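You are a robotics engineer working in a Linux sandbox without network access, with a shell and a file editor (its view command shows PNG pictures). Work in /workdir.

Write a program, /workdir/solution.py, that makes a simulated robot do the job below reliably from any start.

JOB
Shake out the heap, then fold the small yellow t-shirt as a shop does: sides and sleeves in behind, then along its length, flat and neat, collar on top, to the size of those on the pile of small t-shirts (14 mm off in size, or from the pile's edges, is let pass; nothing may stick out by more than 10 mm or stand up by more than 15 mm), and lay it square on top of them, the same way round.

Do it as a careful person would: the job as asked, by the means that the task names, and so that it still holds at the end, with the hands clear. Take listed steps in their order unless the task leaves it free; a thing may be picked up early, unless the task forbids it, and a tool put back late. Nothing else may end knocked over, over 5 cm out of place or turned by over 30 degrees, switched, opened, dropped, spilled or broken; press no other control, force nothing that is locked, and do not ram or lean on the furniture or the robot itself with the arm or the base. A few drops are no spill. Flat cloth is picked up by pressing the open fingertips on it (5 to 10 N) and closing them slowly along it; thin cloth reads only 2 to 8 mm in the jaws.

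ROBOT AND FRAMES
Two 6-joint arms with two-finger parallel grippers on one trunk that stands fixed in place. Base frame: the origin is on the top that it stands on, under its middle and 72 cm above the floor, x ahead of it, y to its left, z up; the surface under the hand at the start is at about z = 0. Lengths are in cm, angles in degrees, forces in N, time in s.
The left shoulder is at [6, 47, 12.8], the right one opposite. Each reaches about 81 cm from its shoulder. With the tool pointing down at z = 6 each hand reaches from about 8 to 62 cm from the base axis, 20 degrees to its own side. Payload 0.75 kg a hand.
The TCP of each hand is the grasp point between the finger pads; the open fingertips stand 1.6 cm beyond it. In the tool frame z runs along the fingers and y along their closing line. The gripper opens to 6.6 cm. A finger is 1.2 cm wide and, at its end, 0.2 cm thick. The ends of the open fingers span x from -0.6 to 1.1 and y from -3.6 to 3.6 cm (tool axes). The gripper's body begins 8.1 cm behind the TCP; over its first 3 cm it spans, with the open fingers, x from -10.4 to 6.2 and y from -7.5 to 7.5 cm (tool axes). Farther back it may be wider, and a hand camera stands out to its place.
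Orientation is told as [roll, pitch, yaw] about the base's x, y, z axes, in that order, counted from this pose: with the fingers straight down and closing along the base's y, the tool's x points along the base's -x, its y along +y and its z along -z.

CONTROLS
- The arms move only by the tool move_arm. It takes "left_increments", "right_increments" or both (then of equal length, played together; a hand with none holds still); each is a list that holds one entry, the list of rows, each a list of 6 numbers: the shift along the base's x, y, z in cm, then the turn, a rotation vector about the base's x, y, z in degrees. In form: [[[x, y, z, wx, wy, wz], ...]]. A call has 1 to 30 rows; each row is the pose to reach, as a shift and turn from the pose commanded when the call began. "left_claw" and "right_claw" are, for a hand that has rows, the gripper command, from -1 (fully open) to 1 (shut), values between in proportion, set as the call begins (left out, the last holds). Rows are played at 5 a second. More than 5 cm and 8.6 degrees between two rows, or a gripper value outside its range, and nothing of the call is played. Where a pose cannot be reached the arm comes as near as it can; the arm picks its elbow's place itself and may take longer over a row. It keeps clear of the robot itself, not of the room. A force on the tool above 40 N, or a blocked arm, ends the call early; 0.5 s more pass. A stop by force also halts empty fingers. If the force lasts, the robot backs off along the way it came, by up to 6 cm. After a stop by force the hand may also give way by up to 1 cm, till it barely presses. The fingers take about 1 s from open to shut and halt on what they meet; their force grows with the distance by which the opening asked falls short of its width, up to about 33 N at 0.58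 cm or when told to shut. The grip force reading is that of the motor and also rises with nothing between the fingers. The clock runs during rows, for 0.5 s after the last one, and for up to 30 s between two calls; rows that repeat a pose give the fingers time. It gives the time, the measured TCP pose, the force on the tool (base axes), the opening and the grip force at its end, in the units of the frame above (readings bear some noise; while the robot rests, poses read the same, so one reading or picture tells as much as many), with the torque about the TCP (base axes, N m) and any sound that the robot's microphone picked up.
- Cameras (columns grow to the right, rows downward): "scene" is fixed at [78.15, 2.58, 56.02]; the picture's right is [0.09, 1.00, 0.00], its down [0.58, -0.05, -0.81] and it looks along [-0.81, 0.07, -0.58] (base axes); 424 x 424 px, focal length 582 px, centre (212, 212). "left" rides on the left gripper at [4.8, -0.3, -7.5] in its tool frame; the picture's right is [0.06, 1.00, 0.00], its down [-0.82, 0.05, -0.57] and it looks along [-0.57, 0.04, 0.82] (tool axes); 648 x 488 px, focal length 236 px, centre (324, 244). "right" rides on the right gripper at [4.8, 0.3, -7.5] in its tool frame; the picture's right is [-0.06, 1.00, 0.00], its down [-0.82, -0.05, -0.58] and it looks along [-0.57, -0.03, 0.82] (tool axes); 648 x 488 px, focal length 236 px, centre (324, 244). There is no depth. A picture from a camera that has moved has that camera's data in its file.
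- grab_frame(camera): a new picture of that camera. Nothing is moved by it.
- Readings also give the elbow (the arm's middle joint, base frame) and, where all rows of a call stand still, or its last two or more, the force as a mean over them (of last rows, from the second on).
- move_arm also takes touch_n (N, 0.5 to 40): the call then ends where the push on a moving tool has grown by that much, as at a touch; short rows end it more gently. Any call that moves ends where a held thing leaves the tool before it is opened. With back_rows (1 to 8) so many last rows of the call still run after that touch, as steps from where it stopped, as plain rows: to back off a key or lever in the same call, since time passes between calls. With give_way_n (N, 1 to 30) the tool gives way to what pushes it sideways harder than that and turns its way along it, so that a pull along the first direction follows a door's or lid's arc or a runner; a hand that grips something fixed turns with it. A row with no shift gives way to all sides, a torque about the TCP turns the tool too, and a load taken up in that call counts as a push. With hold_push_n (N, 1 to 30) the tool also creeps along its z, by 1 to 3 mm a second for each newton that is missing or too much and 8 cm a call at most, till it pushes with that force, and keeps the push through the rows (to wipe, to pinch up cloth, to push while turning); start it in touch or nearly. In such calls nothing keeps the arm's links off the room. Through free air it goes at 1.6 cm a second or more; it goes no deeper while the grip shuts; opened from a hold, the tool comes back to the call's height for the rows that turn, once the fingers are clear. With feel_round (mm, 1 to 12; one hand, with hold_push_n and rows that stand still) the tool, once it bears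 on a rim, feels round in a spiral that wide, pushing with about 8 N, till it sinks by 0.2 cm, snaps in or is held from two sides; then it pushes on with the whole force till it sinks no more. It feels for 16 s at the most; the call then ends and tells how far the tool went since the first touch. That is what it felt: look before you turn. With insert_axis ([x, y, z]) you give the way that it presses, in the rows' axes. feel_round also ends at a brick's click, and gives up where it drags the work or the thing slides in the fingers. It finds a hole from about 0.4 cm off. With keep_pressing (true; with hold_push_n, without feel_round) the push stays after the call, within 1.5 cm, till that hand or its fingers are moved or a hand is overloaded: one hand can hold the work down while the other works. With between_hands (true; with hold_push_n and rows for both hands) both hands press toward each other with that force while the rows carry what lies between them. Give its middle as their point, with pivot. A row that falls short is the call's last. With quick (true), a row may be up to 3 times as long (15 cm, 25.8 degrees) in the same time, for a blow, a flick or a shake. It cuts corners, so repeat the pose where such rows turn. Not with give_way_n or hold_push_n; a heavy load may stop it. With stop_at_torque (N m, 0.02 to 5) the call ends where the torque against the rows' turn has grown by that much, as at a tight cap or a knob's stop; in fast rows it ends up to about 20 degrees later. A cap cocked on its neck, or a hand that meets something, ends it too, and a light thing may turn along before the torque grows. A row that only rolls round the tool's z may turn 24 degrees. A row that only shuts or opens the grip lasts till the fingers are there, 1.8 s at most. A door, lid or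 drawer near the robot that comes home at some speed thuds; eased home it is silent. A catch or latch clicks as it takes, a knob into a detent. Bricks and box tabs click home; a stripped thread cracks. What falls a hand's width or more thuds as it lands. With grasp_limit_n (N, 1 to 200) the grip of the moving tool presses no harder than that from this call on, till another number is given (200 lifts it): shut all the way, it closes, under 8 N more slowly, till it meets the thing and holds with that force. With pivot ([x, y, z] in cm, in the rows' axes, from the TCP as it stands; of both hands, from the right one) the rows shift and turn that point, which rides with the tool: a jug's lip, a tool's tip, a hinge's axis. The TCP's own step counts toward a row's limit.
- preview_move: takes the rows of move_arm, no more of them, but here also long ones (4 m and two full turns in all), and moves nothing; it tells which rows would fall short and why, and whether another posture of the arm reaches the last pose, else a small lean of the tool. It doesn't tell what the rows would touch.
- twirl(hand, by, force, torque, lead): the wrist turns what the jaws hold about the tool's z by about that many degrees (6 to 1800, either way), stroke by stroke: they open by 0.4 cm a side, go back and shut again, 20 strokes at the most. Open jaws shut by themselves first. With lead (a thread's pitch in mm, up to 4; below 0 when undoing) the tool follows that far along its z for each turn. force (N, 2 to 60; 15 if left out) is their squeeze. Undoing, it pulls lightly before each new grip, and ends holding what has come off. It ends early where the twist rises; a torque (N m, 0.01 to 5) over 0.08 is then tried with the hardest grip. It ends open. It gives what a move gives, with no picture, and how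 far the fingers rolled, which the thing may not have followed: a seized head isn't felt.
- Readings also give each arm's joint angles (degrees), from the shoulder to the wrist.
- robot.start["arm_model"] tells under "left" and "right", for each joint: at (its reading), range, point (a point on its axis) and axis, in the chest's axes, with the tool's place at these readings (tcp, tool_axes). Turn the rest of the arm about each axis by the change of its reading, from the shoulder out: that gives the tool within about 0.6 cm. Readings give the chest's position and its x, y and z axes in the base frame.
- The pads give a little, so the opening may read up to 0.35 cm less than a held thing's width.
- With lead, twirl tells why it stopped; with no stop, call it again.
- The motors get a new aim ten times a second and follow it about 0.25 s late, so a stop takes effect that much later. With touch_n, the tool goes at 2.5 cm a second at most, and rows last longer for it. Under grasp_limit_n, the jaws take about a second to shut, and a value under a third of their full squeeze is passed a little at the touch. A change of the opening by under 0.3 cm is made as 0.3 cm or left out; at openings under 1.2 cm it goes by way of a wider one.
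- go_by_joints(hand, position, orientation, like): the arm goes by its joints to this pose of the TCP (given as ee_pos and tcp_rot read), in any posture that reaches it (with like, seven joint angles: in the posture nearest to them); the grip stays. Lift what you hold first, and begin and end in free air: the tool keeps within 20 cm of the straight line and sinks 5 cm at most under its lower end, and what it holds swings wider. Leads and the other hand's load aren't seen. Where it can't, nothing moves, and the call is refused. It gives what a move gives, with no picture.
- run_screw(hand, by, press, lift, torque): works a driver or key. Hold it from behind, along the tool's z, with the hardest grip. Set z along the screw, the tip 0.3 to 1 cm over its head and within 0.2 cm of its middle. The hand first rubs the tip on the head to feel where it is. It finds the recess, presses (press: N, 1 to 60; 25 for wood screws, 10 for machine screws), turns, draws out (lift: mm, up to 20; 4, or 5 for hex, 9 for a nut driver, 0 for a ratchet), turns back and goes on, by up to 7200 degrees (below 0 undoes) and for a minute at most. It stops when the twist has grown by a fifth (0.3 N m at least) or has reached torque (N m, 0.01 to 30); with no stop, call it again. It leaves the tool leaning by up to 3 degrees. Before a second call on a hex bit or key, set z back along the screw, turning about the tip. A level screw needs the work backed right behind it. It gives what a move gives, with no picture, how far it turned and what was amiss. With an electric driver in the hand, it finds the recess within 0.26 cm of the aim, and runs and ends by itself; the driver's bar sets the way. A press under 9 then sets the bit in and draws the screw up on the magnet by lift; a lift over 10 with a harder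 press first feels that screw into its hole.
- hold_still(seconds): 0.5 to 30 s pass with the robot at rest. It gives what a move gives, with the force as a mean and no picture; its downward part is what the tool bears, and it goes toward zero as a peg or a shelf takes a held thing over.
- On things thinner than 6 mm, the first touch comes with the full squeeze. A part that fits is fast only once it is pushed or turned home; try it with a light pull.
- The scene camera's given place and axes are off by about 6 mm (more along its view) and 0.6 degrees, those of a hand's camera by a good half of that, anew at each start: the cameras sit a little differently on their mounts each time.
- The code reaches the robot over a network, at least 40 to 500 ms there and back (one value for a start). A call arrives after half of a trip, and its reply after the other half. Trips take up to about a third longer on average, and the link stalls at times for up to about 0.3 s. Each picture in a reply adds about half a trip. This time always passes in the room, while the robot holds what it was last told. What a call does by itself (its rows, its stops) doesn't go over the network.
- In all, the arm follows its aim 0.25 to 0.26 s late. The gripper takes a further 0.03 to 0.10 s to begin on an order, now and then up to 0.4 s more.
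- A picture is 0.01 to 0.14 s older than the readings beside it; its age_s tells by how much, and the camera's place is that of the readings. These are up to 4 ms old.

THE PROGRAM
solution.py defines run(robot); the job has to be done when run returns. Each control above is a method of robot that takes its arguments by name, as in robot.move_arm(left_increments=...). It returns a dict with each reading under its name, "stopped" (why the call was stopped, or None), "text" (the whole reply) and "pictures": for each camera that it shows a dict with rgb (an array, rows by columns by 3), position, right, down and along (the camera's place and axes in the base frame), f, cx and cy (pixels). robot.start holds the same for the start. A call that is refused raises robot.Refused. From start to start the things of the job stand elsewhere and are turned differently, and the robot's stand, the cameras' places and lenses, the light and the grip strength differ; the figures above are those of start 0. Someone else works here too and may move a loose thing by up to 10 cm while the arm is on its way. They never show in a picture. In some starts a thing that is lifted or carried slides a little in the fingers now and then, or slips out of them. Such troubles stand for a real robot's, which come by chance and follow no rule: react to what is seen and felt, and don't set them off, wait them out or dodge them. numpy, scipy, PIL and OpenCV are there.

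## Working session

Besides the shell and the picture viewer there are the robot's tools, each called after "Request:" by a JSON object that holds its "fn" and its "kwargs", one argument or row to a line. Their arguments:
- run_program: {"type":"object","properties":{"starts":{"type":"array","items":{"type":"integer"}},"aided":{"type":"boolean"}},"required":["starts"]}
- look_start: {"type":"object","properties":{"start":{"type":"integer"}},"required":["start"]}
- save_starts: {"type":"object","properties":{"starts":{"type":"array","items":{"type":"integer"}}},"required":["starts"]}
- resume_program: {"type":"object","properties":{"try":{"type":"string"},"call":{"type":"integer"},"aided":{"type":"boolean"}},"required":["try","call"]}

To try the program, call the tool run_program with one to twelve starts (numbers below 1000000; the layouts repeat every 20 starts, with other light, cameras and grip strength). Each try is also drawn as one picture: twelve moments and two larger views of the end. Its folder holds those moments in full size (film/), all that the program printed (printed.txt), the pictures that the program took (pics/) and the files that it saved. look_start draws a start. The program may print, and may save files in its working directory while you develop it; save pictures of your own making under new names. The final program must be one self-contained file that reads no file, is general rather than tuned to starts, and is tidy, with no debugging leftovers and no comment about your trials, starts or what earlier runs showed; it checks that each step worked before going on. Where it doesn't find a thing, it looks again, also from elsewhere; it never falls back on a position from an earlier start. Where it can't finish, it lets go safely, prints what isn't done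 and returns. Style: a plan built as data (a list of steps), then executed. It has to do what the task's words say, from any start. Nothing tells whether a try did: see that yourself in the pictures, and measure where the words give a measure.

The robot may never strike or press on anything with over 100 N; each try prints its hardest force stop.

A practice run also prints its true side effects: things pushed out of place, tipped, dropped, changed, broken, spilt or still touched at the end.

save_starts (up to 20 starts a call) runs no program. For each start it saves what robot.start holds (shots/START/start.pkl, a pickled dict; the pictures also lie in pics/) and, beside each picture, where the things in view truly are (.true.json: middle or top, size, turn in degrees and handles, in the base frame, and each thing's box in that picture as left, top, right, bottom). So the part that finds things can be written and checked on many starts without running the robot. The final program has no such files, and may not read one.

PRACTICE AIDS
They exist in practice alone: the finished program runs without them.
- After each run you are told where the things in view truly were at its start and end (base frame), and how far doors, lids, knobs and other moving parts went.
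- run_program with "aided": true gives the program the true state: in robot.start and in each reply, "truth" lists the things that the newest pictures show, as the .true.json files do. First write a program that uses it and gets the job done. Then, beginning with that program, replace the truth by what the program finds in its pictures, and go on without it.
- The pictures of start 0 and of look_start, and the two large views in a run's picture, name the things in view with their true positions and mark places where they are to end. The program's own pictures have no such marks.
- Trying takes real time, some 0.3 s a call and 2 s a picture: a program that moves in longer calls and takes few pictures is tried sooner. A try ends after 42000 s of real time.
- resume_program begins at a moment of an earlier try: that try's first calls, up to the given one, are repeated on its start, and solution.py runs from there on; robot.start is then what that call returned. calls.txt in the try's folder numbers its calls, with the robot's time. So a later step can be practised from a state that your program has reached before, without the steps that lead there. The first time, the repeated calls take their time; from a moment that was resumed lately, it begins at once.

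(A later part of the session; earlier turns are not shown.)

```bash
cd /workdir && cat src/a_base.py src/b_see.py src/c_move.py
```

```text
import contextlib
import itertools
from typing import NamedTuple

import cv2
import numpy as np
from scipy.ndimage import (binary_fill_holes, distance_transform_edt, gaussian_filter1d, map_coordinates,
                           maximum_filter1d, minimum_filter1d)
from scipy.optimize import least_squares
from scipy.spatial import cKDTree
from scipy.spatial.transform import Rotation

# ---------------------------------------------------------------- geometry

HANDS = ("left", "right")
SIDE = {"left": 1, "right": -1}
OTHER = {"left": "right", "right": "left"}
SHOULDER = {hand: np.array([6.0, 47.0 * SIDE[hand], 12.8]) for hand in HANDS}
UPPER_ARM, FOREARM, WRIST_TO_TIP, TCP_TO_TIP = 30.6, 30.0, 21.6, 1.6
FULL_GAP = 6.6
UP = np.array([0.0, 0.0, 1.0])


def norm(v):
    return np.sqrt(np.square(v).sum(-1))


def unit(v):
    return np.asarray(v, float) / np.maximum(norm(v), 1e-9)[..., None]


def dot(a, b):
    return (a * b).sum(-1)


def cross(a, b):
    return a[..., [1, 2, 0]] * b[..., [2, 0, 1]] - a[..., [2, 0, 1]] * b[..., [1, 2, 0]]


def at(point, z=0.0):
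    """The point at height z over or under the given one."""
    return np.array([point[0], point[1], z], float)


def heading(degrees):
    angle = np.radians(degrees)
    return np.array([np.cos(angle), np.sin(angle), 0 * angle]).T


def azimuth(v):
    return np.degrees(np.arctan2(v[1], v[0]))


def wrap(degrees):
    return (degrees + 180) % 360 - 180


def turn(vector):
    """Rotation matrix of a rotation vector in degrees."""
    return cv2.Rodrigues(np.radians(np.asarray(vector, float)))[0]


def turn_between(a, b):
    return Rotation.from_matrix(b @ a.T).as_rotvec(degrees=True)


def attitude(yaw, lean=0.0, toward=None):
    """The fingers turned by yaw, their tips leaning toward an azimuth (the yaw, if none is given)."""
    return turn(lean * heading((yaw if toward is None else toward) - 90)) @ turn(yaw * UP)


class Pose(NamedTuple):
    """The point between the fingertips, and the hand's turn from pointing straight down."""
    tip: np.ndarray
    rot: np.ndarray

    @property
    def tcp(self):
        return self.tip + TCP_TO_TIP * self.rot[:, 2]

    def shifted(self, by):
        return Pose(self.tip + by, self.rot)

    def toward(self, other, part):
        return Pose(self.tip + part * (other.tip - self.tip),
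                    turn(part * turn_between(self.rot, other.rot)) @ self.rot)


def outward(hand, point):
    """Azimuth of a point as seen from the hand's shoulder."""
    return azimuth(at(point) - SHOULDER[hand])


def joint_lines(hand, pose):
    """A point on each of the six joint axes and its direction, from the shoulder out. Takes many poses at once."""
    shoulder, along = SHOULDER[hand], -pose.rot[..., 2]
    wrist = pose.tip - WRIST_TO_TIP * along
    reach, span = unit(wrist - shoulder), np.clip(norm(wrist - shoulder), 5, UPPER_ARM + FOREARM - 0.01)[..., None]
    across = unit(cross(UP, reach))
    ahead = (UPPER_ARM ** 2 + span ** 2 - FOREARM ** 2) / (2 * span)
    elbow = shoulder + ahead * reach + np.sqrt(UPPER_ARM ** 2 - ahead ** 2) * cross(reach, across)
    forearm = unit(wrist - elbow)
    hinge = unit(cross(forearm, along))
    return [(shoulder, UP), (shoulder, across), (elbow, across), (wrist, forearm), (wrist, hinge), (wrist, along)]


def bends(hand, pose):
    """The angles of the shoulder's lifting joint and of the elbow."""
    _, (shoulder, across), (elbow, _), (_, forearm) = joint_lines(hand, pose)[:4]
    pitches = [np.degrees(np.arctan2(cross(UP, link) @ across, link[2])) for link in (elbow - shoulder, forearm)]
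    return np.diff(pitches, prepend=0)


def displaced(lines, offsets, point, rot):
    """Where a frame on the hand gets to when each joint is turned by its offset."""
    for (origin, axis), offset in zip(lines[::-1], offsets[::-1]):
        step = turn(axis * offset)
        point, rot = origin + step @ (point - origin), step @ rot
    return point, rot


# Balls (x, y, z, radius) round the fingers, their rail, the camera, the motor and the wrist, from the fingertips.
HAND_BALLS = np.array([[0, 0, 1.5, 1.5], [0, -2, 6.5, 2.6], [0, 2, 6.5, 2.6], [0, -5, 11.2, 3.4], [0, 5, 11.2, 3.4],
                       [-3, 0, 12, 4], [7, 0, 13, 4.6], [0, 0, 17, 4], [0, 0, 21.6, 4.5]])
FOREARM_BALLS = np.linspace(0.2, 1, 5)[:, None]
RADII = np.r_[HAND_BALLS[:, 3], np.full(len(FOREARM_BALLS), 4.0)]


def arm_balls(hand, pose):
    """The middles of balls that cover the hand and the forearm."""
    (elbow, _), (wrist, _) = joint_lines(hand, pose)[2:4]
    return np.concatenate([pose.tip + HAND_BALLS[:, :3] @ pose.rot.swapaxes(-1, -2),
                           wrist[..., None, :] + FOREARM_BALLS * (elbow - wrist)[..., None, :]], -2)


def room_between(poses):
    a, b = (arm_balls(hand, poses[hand]) for hand in HANDS)
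    return (norm(a[..., None, :] - b[..., None, :, :]) - RADII[:, None] - RADII).min((-1, -2))


def wrist_roll(hand, pose):
    hinge = joint_lines(hand, pose)[4][1]
    return np.degrees(np.arctan2(dot(hinge, pose.rot[..., 0]), dot(hinge, pose.rot[..., 1])))


def in_reach(hand, pose, spare=1.0):
    """Whether the arm gets there with its wrist bent and clear of the table, the post, the wall and itself."""
    _, (shoulder, across), (elbow, _), (wrist, forearm), (_, hinge), (_, along) = joint_lines(hand, pose)
    bend = np.degrees(np.arccos(np.clip(dot(forearm, along), -1, 1)))
    balls, body = arm_balls(hand, pose), slice(3, len(HAND_BALLS))
    own_arm = [at(shoulder, 4)] + [shoulder + part * (elbow - shoulder)[..., None, :] for part in np.arange(0, 1, 0.2)]
    margins = [norm(wrist - shoulder) - 14, 59.8 - norm(wrist - shoulder), (elbow[..., 2] - 24) / 1.5,
               (bend - 12) / 6, (121 - bend) / 4, (dot(hinge, across) + 0.5) / 0.3,
               (dot(hinge, pose.rot[..., 1]) + 0.98) / 0.05, SHOULDER["left"][1] + 2.5 - elbow[..., 1],
               (balls[..., body, 2] - RADII[body]).min(-1),
               (norm(balls[..., :2]) - RADII - np.where(balls[..., 2] < 10, 4.0, 2.5)).min(-1),
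               *((norm(balls[..., body, :] - spot) - RADII[body]).min(-1) - 5 for spot in own_arm)]
    return np.min(margins, 0) > spare
# ---------------------------------------------------------------- cameras

CELL = 0.25
MAP_ORIGIN = np.array([-4.0, -68.0])
MAP = np.stack(np.meshgrid(np.arange(MAP_ORIGIN[0], 74, CELL), np.arange(MAP_ORIGIN[1], 50, CELL), [0.0],
                           indexing="ij"), -1)[:, :, 0]
# How far each camera's data may be off: six joint offsets, then the mount's shift and turn.
SPREAD = {"left": np.array([1.2, 0.5, 0.5, 3, 3, 3, 0.25, 0.25, 0.25, 0.3, 0.3, 0.3]),
          "right": np.array([1.2, 0.5, 0.5, 3, 3, 3, 0.25, 0.25, 0.25, 0.3, 0.3, 0.3]),
          "scene": np.array([0.5, 0.5, 0.8, 0.5, 0.5, 0.5])}

# Corners round one finger, from its tip.
FINGER = np.array([[-0.6, 0, 0], [0.6, 0, 0], [-0.6, 0.3, 0], [-1.6, 0, 7], [1.4, 0, 7], [-1.9, 4.5, 6], [1.4, 4.5, 6],
                   [-2, 5, 9], [3, 0, 9]])


def blur(image, sigma):
    return cv2.GaussianBlur(np.asarray(image, np.float32), (0, 0), sigma)


def disc(radius):
    return cv2.getStructuringElement(cv2.MORPH_ELLIPSE, (2 * radius + 1, 2 * radius + 1))


def grown(mask, radius):
    return cv2.dilate(mask.astype(np.uint8), disc(radius)) > 0


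def shrunk(mask, radius):
    return cv2.erode(mask.astype(np.uint8), disc(radius)) > 0


def largest(mask):
    count, labels, stats, _ = cv2.connectedComponentsWithStats(mask.astype(np.uint8))
    return labels == 1 + stats[1:, cv2.CC_STAT_AREA].argmax() if count > 1 else mask


class View:
    """One picture, its camera's place, and what each pixel shows by its colour."""

    def __init__(self, camera, picture, reading=None, gap=FULL_GAP, table_colour=None):
        self.camera, self.rgb, self.focal, self.reading, self.gap = camera, picture["rgb"], picture["f"], reading, gap
        self.centre = np.array([picture["cx"], picture["cy"]]) - 0.5
        axes = np.array([picture["right"], picture["down"], picture["along"]]).T
        self.told = np.array(picture["position"], float), Rotation.from_matrix(axes).as_matrix()
        self.place, self.axes = self.told
        self.lines = joint_lines(camera, reading) if camera in HANDS else []
        self.light = np.log(self.rgb.sum(2, dtype=np.float32) + 30)
        self._sort_colours(table_colour)

    def _sort_colours(self, known):
        """Colours are judged against the table's, which takes out the camera's cast and exposure."""
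        smooth = blur(self.rgb, 0.8) + 3
        red, green, blue = np.log(smooth).transpose(2, 0, 1)
        warm, gold, level = red - green, green - blue, smooth.sum(2)
        rows, columns = np.indices(level.shape)
        rays = self.rays(np.stack([columns, rows], -1))
        spots = self.place + rays * (self.place[2] / np.maximum(-rays[..., 2:], 1e-3))
        table = (abs(spots[..., 0] - 35) < 30) & (abs(spots[..., 1] + 5) < 50) & (warm + gold > 0.25) & (level > 130)
        if known:
            table &= (abs(warm - known[0]) < 0.12) & (abs(gold - known[1] - 1.5 * (warm - known[0])) < 0.1)
        if table.sum() < 2000:
            self.table_colour = known or [np.median(a) for a in (warm, gold, level)]
        else:
            self.table_colour = [np.median(a[table]) for a in (warm, gold, level)]
        warm0, gold0, level0 = self.table_colour
        self.tint = (gold - gold0) - 1.5 * (warm - warm0)
        self.pale = (gold0 + warm0) - (gold + warm)
        self.level = level / level0
        self.yellow = (self.tint > 0.23) & (self.pale < 0.35) & (self.level > 0.2)
        self.white = (self.pale > 0.4) & (self.level > 0.7)
        self.petal = (self.tint < -0.25) & (self.level > 0.3)
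        self.wood = shrunk((abs(self.tint) < 0.2) & (abs(self.pale) < 0.4) & (self.level > 0.35), 2)

    def correct(self, error):
        (place, axes), self.error = self.told, error
        self.place, self.axes = displaced(self.lines, error[:-6], place + axes @ error[-6:-3], axes @ turn(error[-3:]))

    def open_pixels(self):
        """The pixels that the camera's own fingers leave free."""
        fingers = np.zeros(self.light.shape, np.uint8)
        if self.reading:
            tip, rot = displaced(self.lines, self.error[:-6], *self.reading)
            for side in (1, -1):
                corners = tip + ((FINGER + [0, self.gap / 2, 0]) * [1, side, 1]) @ rot.T
                cv2.fillConvexPoly(fingers, cv2.convexHull(self.pixels(corners).astype(np.int32)), 1)
        return ~grown(fingers, 9)

    def rays(self, pixels):
        flat = (pixels - self.centre) / self.focal
        return np.concatenate([flat, np.ones_like(flat[..., :1])], -1) @ self.axes.T

    def spots(self, pixels, z=0.0):
        rays = self.rays(pixels)
        return self.place + rays * ((z - self.place[2]) / rays[..., 2:])

    def pixels(self, points):
        local = (points - self.place) @ self.axes
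        return self.centre + self.focal * local[..., :2] / np.maximum(local[..., 2:], 1e-2)

    def sample(self, image, points):
        """The values that an image of this view has at a grid of points; zero outside of the view."""
        where = np.clip(self.pixels(points), -9, 9999).astype(np.float32)
        return cv2.remap(np.asarray(image, np.float32), where, None, cv2.INTER_LINEAR)


def feature_matches(views):
    """Pairs of pixels that show the same spot of the room, for the pairs of views of one hand."""
    sift = cv2.SIFT_create(2000, contrastThreshold=0.01)
    found = [sift.detectAndCompute(cv2.cvtColor(view.rgb, cv2.COLOR_RGB2GRAY), None) for view in views]
    matches = []
    for (a, (keys_a, marks_a)), (b, (keys_b, marks_b)) in itertools.combinations(zip(views, found), 2):
        if a.camera != b.camera or min(len(keys_a), len(keys_b)) < 25:
            continue
        pairs = np.array([keys_a[best.queryIdx].pt + keys_b[best.trainIdx].pt
                          for best, second in cv2.BFMatcher().knnMatch(marks_a, marks_b, k=2)
                          if best.distance < 0.75 * second.distance]).reshape(-1, 4) - 0.25
        pairs = pairs[norm(pairs[:, :2] - pairs[:, 2:]) > 3]
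        if len(pairs) < 25:
            continue
        _, agree = cv2.findEssentialMat((pairs[:, :2] - a.centre) / a.focal, (pairs[:, 2:] - b.centre) / b.focal,
                                        np.eye(3), cv2.RANSAC, 0.999, 1 / a.focal)
        if agree is not None and np.count_nonzero(agree) >= 22:
            pairs = pairs[agree.ravel() > 0]
            matches.append((a, b, pairs[::1 + len(pairs) // 150]))
    return matches


def grain_map(view):
    """The table's grain as seen from straight above, and where the view shows it."""
    shown = (view.sample(view.wood, MAP) > 0.5) & (norm(MAP - at(view.place)) < 1.7 * view.place[2])
    light = view.sample(blur(view.light, 0.8), MAP) * shown
    fine, coarse = (blur(light, sigma) / (blur(shown, sigma) + 1e-4) for sigma in (0.7, 2.5))
    shown = shrunk(shown, 3)
    return np.clip(fine - coarse, -0.05, 0.05) * shown, shown


def grain_matches(views, search, half=14):
    """Pairs of pixels that show the same spot of the table, each with a weight for either direction."""
    matches = []
    grains = [grain_map(view) for view in views]
    wide = half + search
    for (a, (grain_a, shown_a)), (b, (grain_b, shown_b)) in itertools.combinations(zip(views, grains), 2):
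        shared = cv2.blur(np.float32(shown_a & shown_b), (2 * half + 1, 2 * half + 1))
        rows = []
        for i, j in wide + 18 * np.argwhere(shared[wide:-wide:18, wide:-wide:18] > 0.97):
            score = cv2.matchTemplate(grain_b[i - wide:i + wide + 1, j - wide:j + wide + 1],
                                      grain_a[i - half:i + half + 1, j - half:j + half + 1], cv2.TM_CCOEFF_NORMED)
            u, v = np.unravel_index(score.argmax(), score.shape)
            if score[u, v] < 0.55 or min(u, v) == 0 or max(u, v) == 2 * search:
                continue
            peak = score[u - 1:u + 2, v - 1:v + 2].astype(float)
            slope = np.array([peak[2, 1] - peak[0, 1], peak[1, 2] - peak[1, 0]]) / 2
            skew = (peak[0, 2] + peak[2, 0] - peak[2, 2] - peak[0, 0]) / 4
            curve = np.array([[2 * peak[1, 1] - peak[2, 1] - peak[0, 1], skew],
                              [skew, 2 * peak[1, 1] - peak[1, 2] - peak[1, 0]]])
            sharpness, directions = np.linalg.eigh(curve)
            if sharpness[0] > 1e-6:
                shift = np.clip(np.linalg.solve(curve, slope), -1, 1) + [u - search, v - search]
                weight = (directions * np.sqrt(sharpness / sharpness[1]) * [0.5, 1]).T
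                rows.append(np.r_[a.pixels(MAP[i, j]), b.pixels(MAP[i, j] + at(shift * CELL)), weight.ravel()])
        if len(rows) > 3:
            matches.append((a, b, np.array(rows)))
    return matches


def fit_camera_errors(views):
    """The errors that make all views agree, and for each hand how many spots of the table bear them out."""
    def errors(scaled):
        return {name: part * SPREAD[name] for name, part in zip(SPREAD, np.split(scaled, [12, 24]))}

    def off_line(a, b, pairs):
        rays_a, rays_b, base = a.rays(pairs[:, :2]), b.rays(pairs[:, 2:]), b.place - a.place
        plane_a, plane_b = np.cross(base, rays_a), np.cross(base, rays_b)
        scale = np.hypot(norm(plane_b @ a.axes[:, :2]), norm(plane_a @ b.axes[:, :2]))
        return a.focal * (rays_a * plane_b).sum(1) / scale

    def off_spot(a, b, rows):
        apart = (a.spots(rows[:, :2]) - b.spots(rows[:, 2:4]))[:, :2]
        return np.einsum("nij,nj->ni", rows[:, 4:].reshape(-1, 2, 2), apart) / 0.1

    def misfit(scaled):
        for view in views:
            view.correct(errors(scaled)[view.camera])
        off = np.concatenate([[0.0]] + [off_line(*m) for m in features] + [off_spot(*m).ravel() for m in grain])
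        return np.r_[off / (1 + off ** 2) ** 0.4, 1.5 * scaled]

    features, grain, scaled = feature_matches(views), [], np.zeros(30)
    for search in (0, 12, 6):
        if search:
            grain = grain_matches(views, search)
        scaled = least_squares(misfit, scaled, max_nfev=30, ftol=1e-4).x
        misfit(scaled)
    support = {hand: sum(int((norm(off_spot(*m)) < 1).sum()) for m in grain if hand in (m[0].camera, m[1].camera))
               for hand in HANDS}
    return errors(scaled), support


# ---------------------------------------------------------------- arms

SAG = 1.1  # A hand that has borne on something hangs lower by this much once it is free.
FRICTION = np.array([0.7, 0.4])  # Degrees by which the shoulder and the elbow stay behind their command.
MOST_ROWS, LONGEST_ROW = 30, np.array([4.95, 8.5])


class Setback(Exception):
    """A step did not work out."""


class Spoilt(Setback):
    """The shirt does not lie as it should and has to be shaken out again."""


def spaced(stations, step, turn_step):
    """The stations ({hand: pose}) with as many put in between as it takes to keep to these steps."""
    rows = stations[:1]
    for station in stations[1:]:
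        legs = {hand: (pose, station.get(hand, pose)) for hand, pose in rows[-1].items()}
        count = max(max(norm(b.tcp - a.tcp) / step, norm(turn_between(a.rot, b.rot)) / turn_step) for a, b in legs.values())
        rows += [{hand: a.toward(b, part) for hand, (a, b) in legs.items()} for part in np.linspace(0, 1, int(count) + 2)[1:]]
    return rows


class Arms:
    """Moves the fingertips to true poses, making up for friction and for the errors that the cameras have shown."""

    def __init__(self, robot):
        self.robot, self.state = robot, robot.start
        self.errors = {name: 0 * spread for name, spread in SPREAD.items()}
        self.command = {hand: self.reading(hand) for hand in HANDS}
        self.aim = dict(self.command)
        self.leads = dict.fromkeys(HANDS, 0 * FRICTION)
        self.table_colours = {}

    def reading(self, hand):
        rot = Rotation.from_euler("xyz", self.state[hand + "_tcp_rot"], degrees=True).as_matrix()
        return Pose(np.array(self.state[hand + "_ee_pos"]) - TCP_TO_TIP * rot[:, 2], rot)

    def pose(self, hand):
        reading = self.reading(hand)
        return Pose(*displaced(joint_lines(hand, reading), self.errors[hand][:6], *reading))

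    def gap(self, hand):
        return self.state[hand + "_finger_gap"]

    def look(self, camera, picture=None):
        picture = picture or self.robot.grab_frame(camera=camera)["pictures"][camera]
        hand = (self.reading(camera), self.gap(camera)) if camera in HANDS else ()
        view = View(camera, picture, *hand, table_colour=self.table_colours.get(camera))
        self.table_colours.setdefault(camera, view.table_colour)
        view.correct(self.errors[camera])
        return view

    def led(self, hand, pose, offsets=0):
        return Pose(*displaced(joint_lines(hand, pose), np.r_[0, self.leads[hand], 0, 0, 0] - offsets, *pose))

    def steer(self, hand, pose):
        """The command that brings the hand on from its last aim to this pose."""
        change = bends(hand, pose) - bends(hand, self.aim[hand])
        self.leads[hand] = np.clip(self.leads[hand] + 2.5 * change, -FRICTION, FRICTION)
        self.aim[hand], self.command[hand] = pose, self.led(hand, pose, self.errors[hand][:6])
        return self.command[hand]

    def play(self, paths, gaps=None, **options):
        """Plays one pose a row for each hand; gaps are the finger openings to set at the start."""
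        rows = {hand: [self.command[hand]] + [self.steer(hand, pose) for pose in path] for hand, path in paths.items()}
        rows = spaced([dict(zip(rows, row)) for row in zip(*rows.values())], *LONGEST_ROW * (3 if "quick" in options else 1))
        for first in range(0, len(rows) - 1, MOST_ROWS):
            start, *played = rows[first:first + MOST_ROWS + 1]
            call = {hand + "_claw": float(1 - 2 * gap / FULL_GAP) for hand, gap in (gaps or {}).items() if hand in paths}
            for hand, pose in start.items():
                call[hand + "_increments"] = [[np.r_[row[hand].tcp - pose.tcp, turn_between(pose.rot, row[hand].rot)].tolist()
                                               for row in played]]
            self.state = self.robot.move_arm(**call, **options)
            arrived = not self.state["stopped"] and all(norm(self.reading(hand).tip - pose.tip) < 5
                                                        for hand, pose in played[-1].items())
            if self.state["stopped"] or "hold_push_n" in options:
                self.leads.update(dict.fromkeys(paths, 0 * FRICTION))
                self.take_stock(*paths, sag=SAG)
            elif not arrived or "out of reach" in self.state["text"]:
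                self.take_stock(*paths)
            if not arrived:
                return False
        return True

    def take_stock(self, *hands, sag=0.0):
        """Counts the next move from where these hands have got to, which makes up for their trailing."""
        for hand in hands:
            self.command[hand] = self.led(hand, self.reading(hand)).shifted(-sag * UP)
            self.aim[hand] = self.pose(hand).shifted(-sag * UP)

    def move(self, *stations, gaps=None, step=4.0, rest=0):
        """Goes through stations ({hand: pose}) on straight lines, by step cm a row at the most."""
        options = {"quick": True} if step > LONGEST_ROW[0] else {}
        start = {hand: self.aim[hand] for station in stations for hand in station}
        rows = spaced([start, *stations], step, 20 if options else 7)
        return self.play({hand: [row[hand] for row in rows[1:] + rows[-1:] * rest] for hand in start}, gaps, **options)
```

```bash
cd /workdir && cat src/d_cloth.py src/e_find.py
```

```text
# ---------------------------------------------------------------- the shirt as seen from above

# The shirt's pattern: how far each place is from the middle line, and how far down from the collar.
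NAPE, NECK, SEAM, CUFF_TOP, CUFF_END = (0, 1.2), (4.4, 0), (11.2, 3.3), (20.0, 10.2), (16.2, 16.0)
ARMPIT, HEM_CORNER, HEM_MIDDLE = (12.4, 14.8), (12.7, 34.2), (0, 34.6)
HALF_PATTERN = np.array([NAPE, NECK, SEAM, CUFF_TOP, CUFF_END, ARMPIT, HEM_CORNER, HEM_MIDDLE], float)
PATTERN = np.r_[HALF_PATTERN, HALF_PATTERN[-2:0:-1] * [-1, 1]]
PACE = 0.5


class Frame(NamedTuple):
    """Where a shirt lies: the point between the collar's two tips, and the azimuth from hem to collar."""
    origin: np.ndarray
    up: float

    @property
    def axes(self):
        return np.stack([heading(self.up + 90), -heading(self.up)], -2)

    def point(self, place, side=1):
        return self.origin + np.multiply(place, [side, 1]) @ self.axes

    def place(self, points):
        return dot((points - self.origin)[..., None, :], self.axes)


LEVEL = Frame(np.zeros(3), 0.0)


def paced(loop, smoothing):
    """Evenly spaced points along a closed line, running anticlockwise, and the outward normal at each."""
    loop = loop if cv2.contourArea(np.float32(loop[:, :2]), True) > 0 else loop[::-1]
    loop = np.r_[loop, loop[:1]]
    run = np.r_[0, np.cumsum(norm(np.diff(loop, axis=0)))]
    points = np.stack([np.interp(np.arange(0, run[-1], PACE), run, column) for column in loop.T], 1)
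    ahead = gaussian_filter1d(points, smoothing, axis=0, order=1, mode="wrap")
    return points, np.cross(ahead, UP) / np.maximum(norm(ahead), 1e-6)[:, None]


class Patch:
    """A region of the map with its outline."""

    def __init__(self, mask, seen):
        self.mask = binary_fill_holes(largest(blur(mask, 0.8) > 0.5))
        self.seen = seen & ~grown(mask & ~grown(self.mask, 2), 2)
        self.area = self.mask.sum() * CELL ** 2
        self.depth = CELL * (distance_transform_edt(self.mask) - distance_transform_edt(~self.mask) + 0.5 - self.mask)
        self.outline = self.normals = np.zeros((0, 3))
        if self.area > 4:
            cells = max(cv2.findContours(np.uint8(self.mask), cv2.RETR_EXTERNAL, cv2.CHAIN_APPROX_NONE)[0], key=len)
            loop = gaussian_filter1d(MAP[cells[:, 0, 1], cells[:, 0, 0]], 0.8, axis=0, mode="wrap")
            self.outline, self.normals = paced(loop, 1.2)
            self.outline += self.normals * CELL / 2
            self.centre = MAP[self.mask].mean(0)
        self.in_sight = on_map(shrunk(seen, 3), self.outline) > 0.5

    def corners(self):
        """The outline's convex corners, each with its inward direction and how sharp it is."""
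        def bend(reach):
            back, ahead = (np.roll(self.outline, by, 0) - self.outline for by in (reach, -reach))
            return wrap(azimuth(ahead.T) - azimuth(-back.T)), back + ahead

        (fine, _), (coarse, inward) = bend(2), bend(5)
        sharpness = np.minimum(fine + 15, coarse) / 90
        peaks = (fine + coarse == maximum_filter1d(fine + coarse, 9, mode="wrap")) & (sharpness > 0.4)
        peaks &= minimum_filter1d(self.in_sight, 5, mode="wrap")
        return [Corner(self.outline[i], unit(inward[i]), min(sharpness[i], 1.0)) for i in np.flatnonzero(peaks)]


class Corner(NamedTuple):
    point: np.ndarray
    inward: np.ndarray
    worth: float


def on_map(values, points):
    cells = (np.asarray(points)[..., :2] - MAP_ORIGIN) / CELL
    return map_coordinates(np.float32(values), cells.reshape(-1, 2).T, order=1, mode="nearest").reshape(cells.shape[:-1])


def seen_from(view, pixels, z, region=True):
    seen = view.sample(view.open_pixels(), MAP + z * UP) > 0.99
    return Patch(region & seen & (view.sample(pixels, MAP + z * UP) > 0.5), seen)


def common(patches):
    """What some view shows and no view rules out."""
    shown = np.any([patch.mask for patch in patches], 0)
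    ruled_out = np.any([patch.seen & (patch.depth < -CELL) for patch in patches], 0)
    return Patch(shown & ~ruled_out, np.any([patch.seen for patch in patches], 0))


class Cloth:
    """The yellow shirt on the table, from several views."""

    def __init__(self, views, z=0.3, region=True):
        self.views, self.z = views, z
        self.sights = [seen_from(view, view.yellow, z, region) for view in views]
        self.patch = common(self.sights)

    def loose_ends(self):
        """Corners to take hold of. Those that lie flat show at one spot from all sides, and are worth more."""
        found = [(view, corner) for view, sight in zip(self.views, self.sights) if sight.area > 4
                 for corner in sight.corners() if on_map(self.patch.depth, corner.point) > -0.8]
        ends = [corner._replace(worth=0.3 * corner.worth) for corner in self.patch.corners()]
        for view, corner in found:
            alike = [(v, c) for v, c in found if norm(c.point - corner.point) < 0.7 and c.inward @ corner.inward > 0.7]
            slants = [(v.place - corner.point) / v.place[2] for v, _ in alike]
            flat = min(max(norm(a - b) for a in slants for b in slants) / 0.6, 1)
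            point, inward, worth = (np.mean(values, 0) for values in zip(*(c for _, c in alike)))
            ends.append(Corner(point, unit(inward), worth * (0.5 + 0.5 * flat)))
        kept = []
        for end in sorted(ends, key=lambda end: -end.worth):
            if all(norm(end.point - other.point) > 2.5 for other in kept):
                kept.append(end)
        return kept

    def hem_likeness(self, a, b):
        """How much two corners look like the hem's: square, as far apart as it is long, and a straight edge between."""
        along, apart = unit(b.point - a.point), norm(b.point - a.point)
        crooked = abs(on_map(self.patch.depth, np.linspace(a.point, b.point, 16))).mean()
        askew = max(abs(a.inward @ along - 0.8), abs(b.inward @ along + 0.8))
        return np.exp(-((apart - 24.8) / 3.5) ** 2 - (crooked / 0.7) ** 2 - (askew / 0.4) ** 2) * min(a.worth, b.worth, 0.5) * 2


class Match:
    """A pattern laid over a patch so that as much of their outlines as can be runs together."""

    def __init__(self, patch, frame, pattern=PATTERN):
        self.patch, self.frame = patch, frame
        own_edge, own_normals = paced(LEVEL.point(pattern), 1.2)
        self.places = LEVEL.place(own_edge)
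        outline, normals = patch.outline[patch.in_sight], patch.normals[patch.in_sight]
        tree = cKDTree(np.c_[outline, 2 * normals])
        for reach in (2.5, 2.0, 1.5, 1.5, 1.0, 1.0, 1.0, 1.0):
            rot = turn(self.frame.up * UP)
            edge = self.frame.origin + own_edge @ rot.T
            apart, nearest = tree.query(np.c_[edge, 2 * own_normals @ rot.T])
            self.support = np.exp(-0.5 * (apart / reach) ** 2)
            normal = normals[nearest]
            slopes = np.c_[normal[:, :2], np.cross(edge - self.frame.origin, normal)[:, 2]] * self.support[:, None]
            off = ((outline[nearest] - edge) * normal).sum(1) * self.support
            change = np.linalg.solve(slopes.T @ slopes + 0.1 * np.eye(3), slopes.T @ off)
            self.frame = Frame(self.frame.origin + at(change), self.frame.up + np.degrees(change[2]))
        cells = (self.frame.point(pattern)[:, :2] - MAP_ORIGIN) / CELL
        inside = cv2.fillPoly(np.zeros(patch.mask.shape, np.uint8), [np.int32(cells[:, ::-1].round())], 1) > 0
        self.filled = (inside & patch.mask).sum() / max(inside.sum(), 1)
        self.spilt = (patch.mask & ~grown(inside, 4)).sum() / patch.mask.sum()
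        self.score = self.support.mean() - 0.7 * self.spilt

    def near(self, place, side, radius):
        """How well the outline bears out the pattern round one of its places, from 0 to 1."""
        return self.support[norm(self.places - np.multiply(place, [side, 1])) < radius].mean()


def best_match(patch):
    """Tries the pattern in every direction, at the shift that most pieces of the outline vote for."""
    outline, normals = patch.outline[patch.in_sight], patch.normals[patch.in_sight]
    own_edge, own_normals = paced(LEVEL.point(PATTERN), 1.2)
    guesses = []
    for up in range(0, 360, 6):
        rot = turn(up * UP)
        ours, theirs = np.nonzero(normals @ (own_normals @ rot.T).T > 0.96)
        shifts = outline[ours] - (own_edge @ rot.T)[theirs] - patch.centre
        votes = blur(np.histogram2d(shifts[:, 0], shifts[:, 1], 80, [[-40, 40]] * 2)[0], 1.2)
        middles = np.indices(votes.shape).transpose(1, 2, 0) - 39.5 - 17 * heading(up)[:2]
        votes *= norm(middles) < 11
        best = np.unravel_index(votes.argmax(), votes.shape)
        guesses.append((votes[best], Frame(patch.centre + at(np.subtract(best, 39.5)), up)))
    peaks = maximum_filter1d([votes for votes, _ in guesses], 3, mode="wrap")
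    return max((Match(patch, frame) for (votes, frame), peak in zip(guesses, peaks) if votes == peak),
               key=lambda match: match.score)


class Box(NamedTuple):
    """A folded shirt: its middle, the azimuth of its collar, its width and its length."""
    centre: np.ndarray
    up: float
    width: float
    length: float

    @property
    def frame(self):
        return Frame(self.centre, self.up)

    def beyond(self, points):
        """How far points lie outside the nearest edge."""
        return (abs(self.frame.place(points)) - [self.width / 2, self.length / 2]).max(-1)


def fit_box(patch, up):
    def box(values):
        return Box(at(values), *values[2:])

    outline = patch.outline[patch.in_sight]
    facing = np.exp(4j * np.radians(azimuth(patch.normals[patch.in_sight].T) - up)).sum()
    up += np.degrees(np.angle(facing)) / 4
    guess = np.r_[patch.centre[:2], up, np.ptp(Frame(patch.centre, up).place(outline), axis=0) - 1]
    return box(least_squares(lambda values: box(values).beyond(outline), guess, loss="cauchy", f_scale=0.5).x)


# ---------------------------------------------------------------- the flowers and the pile

FLOWERS_DOWN, FLOWERS_APART, FLOWERS_ON_PILE = 7.8, 4.35, 0.5
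PILE_WIDTH, PILE_LENGTH, PILE_HEIGHT, STACK_HEIGHT = 16.3, 17.8, 4.0, 6.0
MOST_OFF, MOST_OUT, MOST_UP = 1.4, 1.0, 1.5  # What the job lets pass.


def sheet(across, down, pace=CELL):
    """Evenly spaced places between these bounds."""
    return np.stack(np.meshgrid(np.arange(*across, pace), np.arange(*down, pace)), -1)


def flowers(view, ground, grid):
    """The middles of the flowers that a view shows on cloth of one colour, as points of a grid."""
    count, labels, stats, _ = cv2.connectedComponentsWithStats(np.uint8(view.sample(view.petal, grid) > 0.5))
    ground = view.sample(ground, grid)
    blobs = [labels == k for k in range(1, count) if 0.5 < stats[k, cv2.CC_STAT_AREA] * CELL ** 2 < 16]
    return [grid[blob].mean(0) for blob in blobs if ground[grown(blob, 7) & ~grown(blob, 3)].mean() > 0.6]


def flowers_face_up(cloth, frame):
    return any(sum(norm(frame.place(spot) - (0, FLOWERS_DOWN)) < 7
                   for spot in flowers(view, view.yellow, MAP + cloth.z * UP)) >= 2 for view in cloth.views)


def front_faces_away(view, left, right):
    """Whether a shirt that hangs by its hem from these points has its front away from the robot; None if hidden."""
    along, middle = unit(left - right), (left + right) / 2
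    grid = middle + sheet((-12, 12), (14, 46)) @ [along, -UP]
    facing = unit(at(view.place - middle)) @ cross(along, UP)
    found = len(flowers(view, view.yellow, grid))
    if abs(facing) < 0.3 or found == 1:
        return None
    if found:
        return bool(facing > 0)
    yellow, wood = (view.sample(colour, grid[:, 28:-28]).mean(1) for colour in (view.yellow, view.wood))
    collar = np.argmax(wood > 0.6)
    return bool(facing < 0) if collar > 50 and yellow[:collar - 20].min() > 0.8 else None


def pile_in(view):
    """The pile, known by the row of flowers on its white top shirt and by that shirt's collar."""
    def collar_likeness(frame):
        """The collar is a darker ring, and its tips stand out beyond the nape."""
        places = sheet((-6.5, 6.5), (-6.5, -1.5))
        light, ring = view.sample(view.light, frame.point(places)), norm((places - (0, -8)) / (5.2, 5.5))
        shade = np.median(light[ring > 1.05]) - np.median(light[(ring > 0.7) & (ring < 0.95)])
        left, nape, right = (5 * view.sample(view.white, frame.point(sheet(across, (-11, -6)))).mean()
                             for across in ((3.6, 4.5), (-2, 2), (-4.4, -3.5)))
        notch = min((left + right) / 2 - nape, 1)
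        return shade + notch / 10 if view.sample(view.white, frame.point(places)).mean() > 0.9 else 0.02

    spots = flowers(view, view.white, MAP + (PILE_HEIGHT - 0.25) * UP)
    for first, middle, last in itertools.permutations(spots, 3):
        if abs(norm(last - first) - 2 * FLOWERS_APART) < 1.3 and norm((first + last) / 2 - middle) < 0.8:
            row = max((Frame((first + middle + last) / 3, azimuth(last - first) + side) for side in (90, -90)),
                      key=collar_likeness)
            return Box(at(row.point((-FLOWERS_ON_PILE, 0))), wrap(row.up), PILE_WIDTH, PILE_LENGTH)
    return None


def stack_in(views, place):
    """The yellow shirt on a pile that stands near that place."""
    cloth = Cloth(views, STACK_HEIGHT, norm(MAP - place) < 21)
    return cloth if cloth.sights[0].area > 150 else None


def surface(views, frame):
    """The heights of the yellow cloth that the first view shows, from how its grain is shifted in the others."""
    places = sheet((-12, 12), (-12, 12), CELL / 2)
    grid = frame.point(places) + STACK_HEIGHT * UP
    lights = [view.sample(view.light, grid) for view in views]
    grains = [np.uint8(np.clip(128 + 1200 * (blur(light, 1) - blur(light, 6)), 0, 255)) for light in lights]
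    slants = [(places - frame.place(view.place)) / (view.place[2] - STACK_HEIGHT) for view in views]
    flow = cv2.DISOpticalFlow_create(cv2.DISOPTICAL_FLOW_PRESET_MEDIUM)
    rises = [CELL / 2 * dot(flow.calc(grains[0], grain, None), parallax) / dot(parallax, parallax)
             for grain, parallax in zip(grains, slants - slants[0]) if norm(parallax).min() > 0.15]
    inside = shrunk(views[0].sample(views[0].yellow, grid) > 0.5, 5)
    return STACK_HEIGHT + (np.median(rises, 0)[inside] if rises and inside.any() else np.zeros(1))


def from_above(cloth):
    """The cloth's patch, each part of it as seen by the camera that is most nearly over that part."""
    weights = [(shrunk(sight.seen, 2) + 1e-6) / (3 + norm(MAP - at(view.place))) ** 4
               for view, sight in zip(cloth.views, cloth.sights)]
    return Patch(np.average([sight.mask for sight in cloth.sights], 0, weights) > 0.5, cloth.patch.seen)


def faults(cloth, pile):
    """What is amiss with the folded shirt on the pile, in words."""
    patch, heights = from_above(cloth), surface(cloth.views, pile.frame)
    body = fit_box(patch, pile.up)
    mid_edges = body.frame.point(np.r_[np.eye(2), -np.eye(2)] * (body.width, body.length) / 2)
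    offs = np.array([(places.max(0), -places.min(0)) for places in map(pile.frame.place, (patch.outline, mid_edges))])
    offs -= pile.width / 2, pile.length / 2
    below_collar = patch.outline[body.frame.place(patch.outline)[:, 1] > -body.length / 2]
    measures = [("is {:.0f} mm off in size", abs(offs.sum(1)).max(), MOST_OFF),
                ("is {:.0f} mm off the pile's edge", abs(offs).max(), MOST_OFF),
                ("sticks out by {:.0f} mm", body.beyond(below_collar).max(), MOST_OUT),
                ("stands up by {:.0f} mm", np.percentile(heights, 99.5) - min(np.median(heights), STACK_HEIGHT), MOST_UP)]
    found = [words.format(10 * value) for words, value, most in measures if round(value, 1) > most]
    if not flowers_face_up(cloth, Frame(pile.frame.point((0, -pile.length / 2)), pile.up)):
        found.append("does not show its front")
    faults.note = np.round(offs.transpose(0, 2, 1).reshape(2, 4), 1).tolist(), np.round([m[1] for m in measures], 1), np.round(np.percentile(heights, [50, 99.5]), 1), round(wrap(body.up - pile.up))  # DEV
    return found
```

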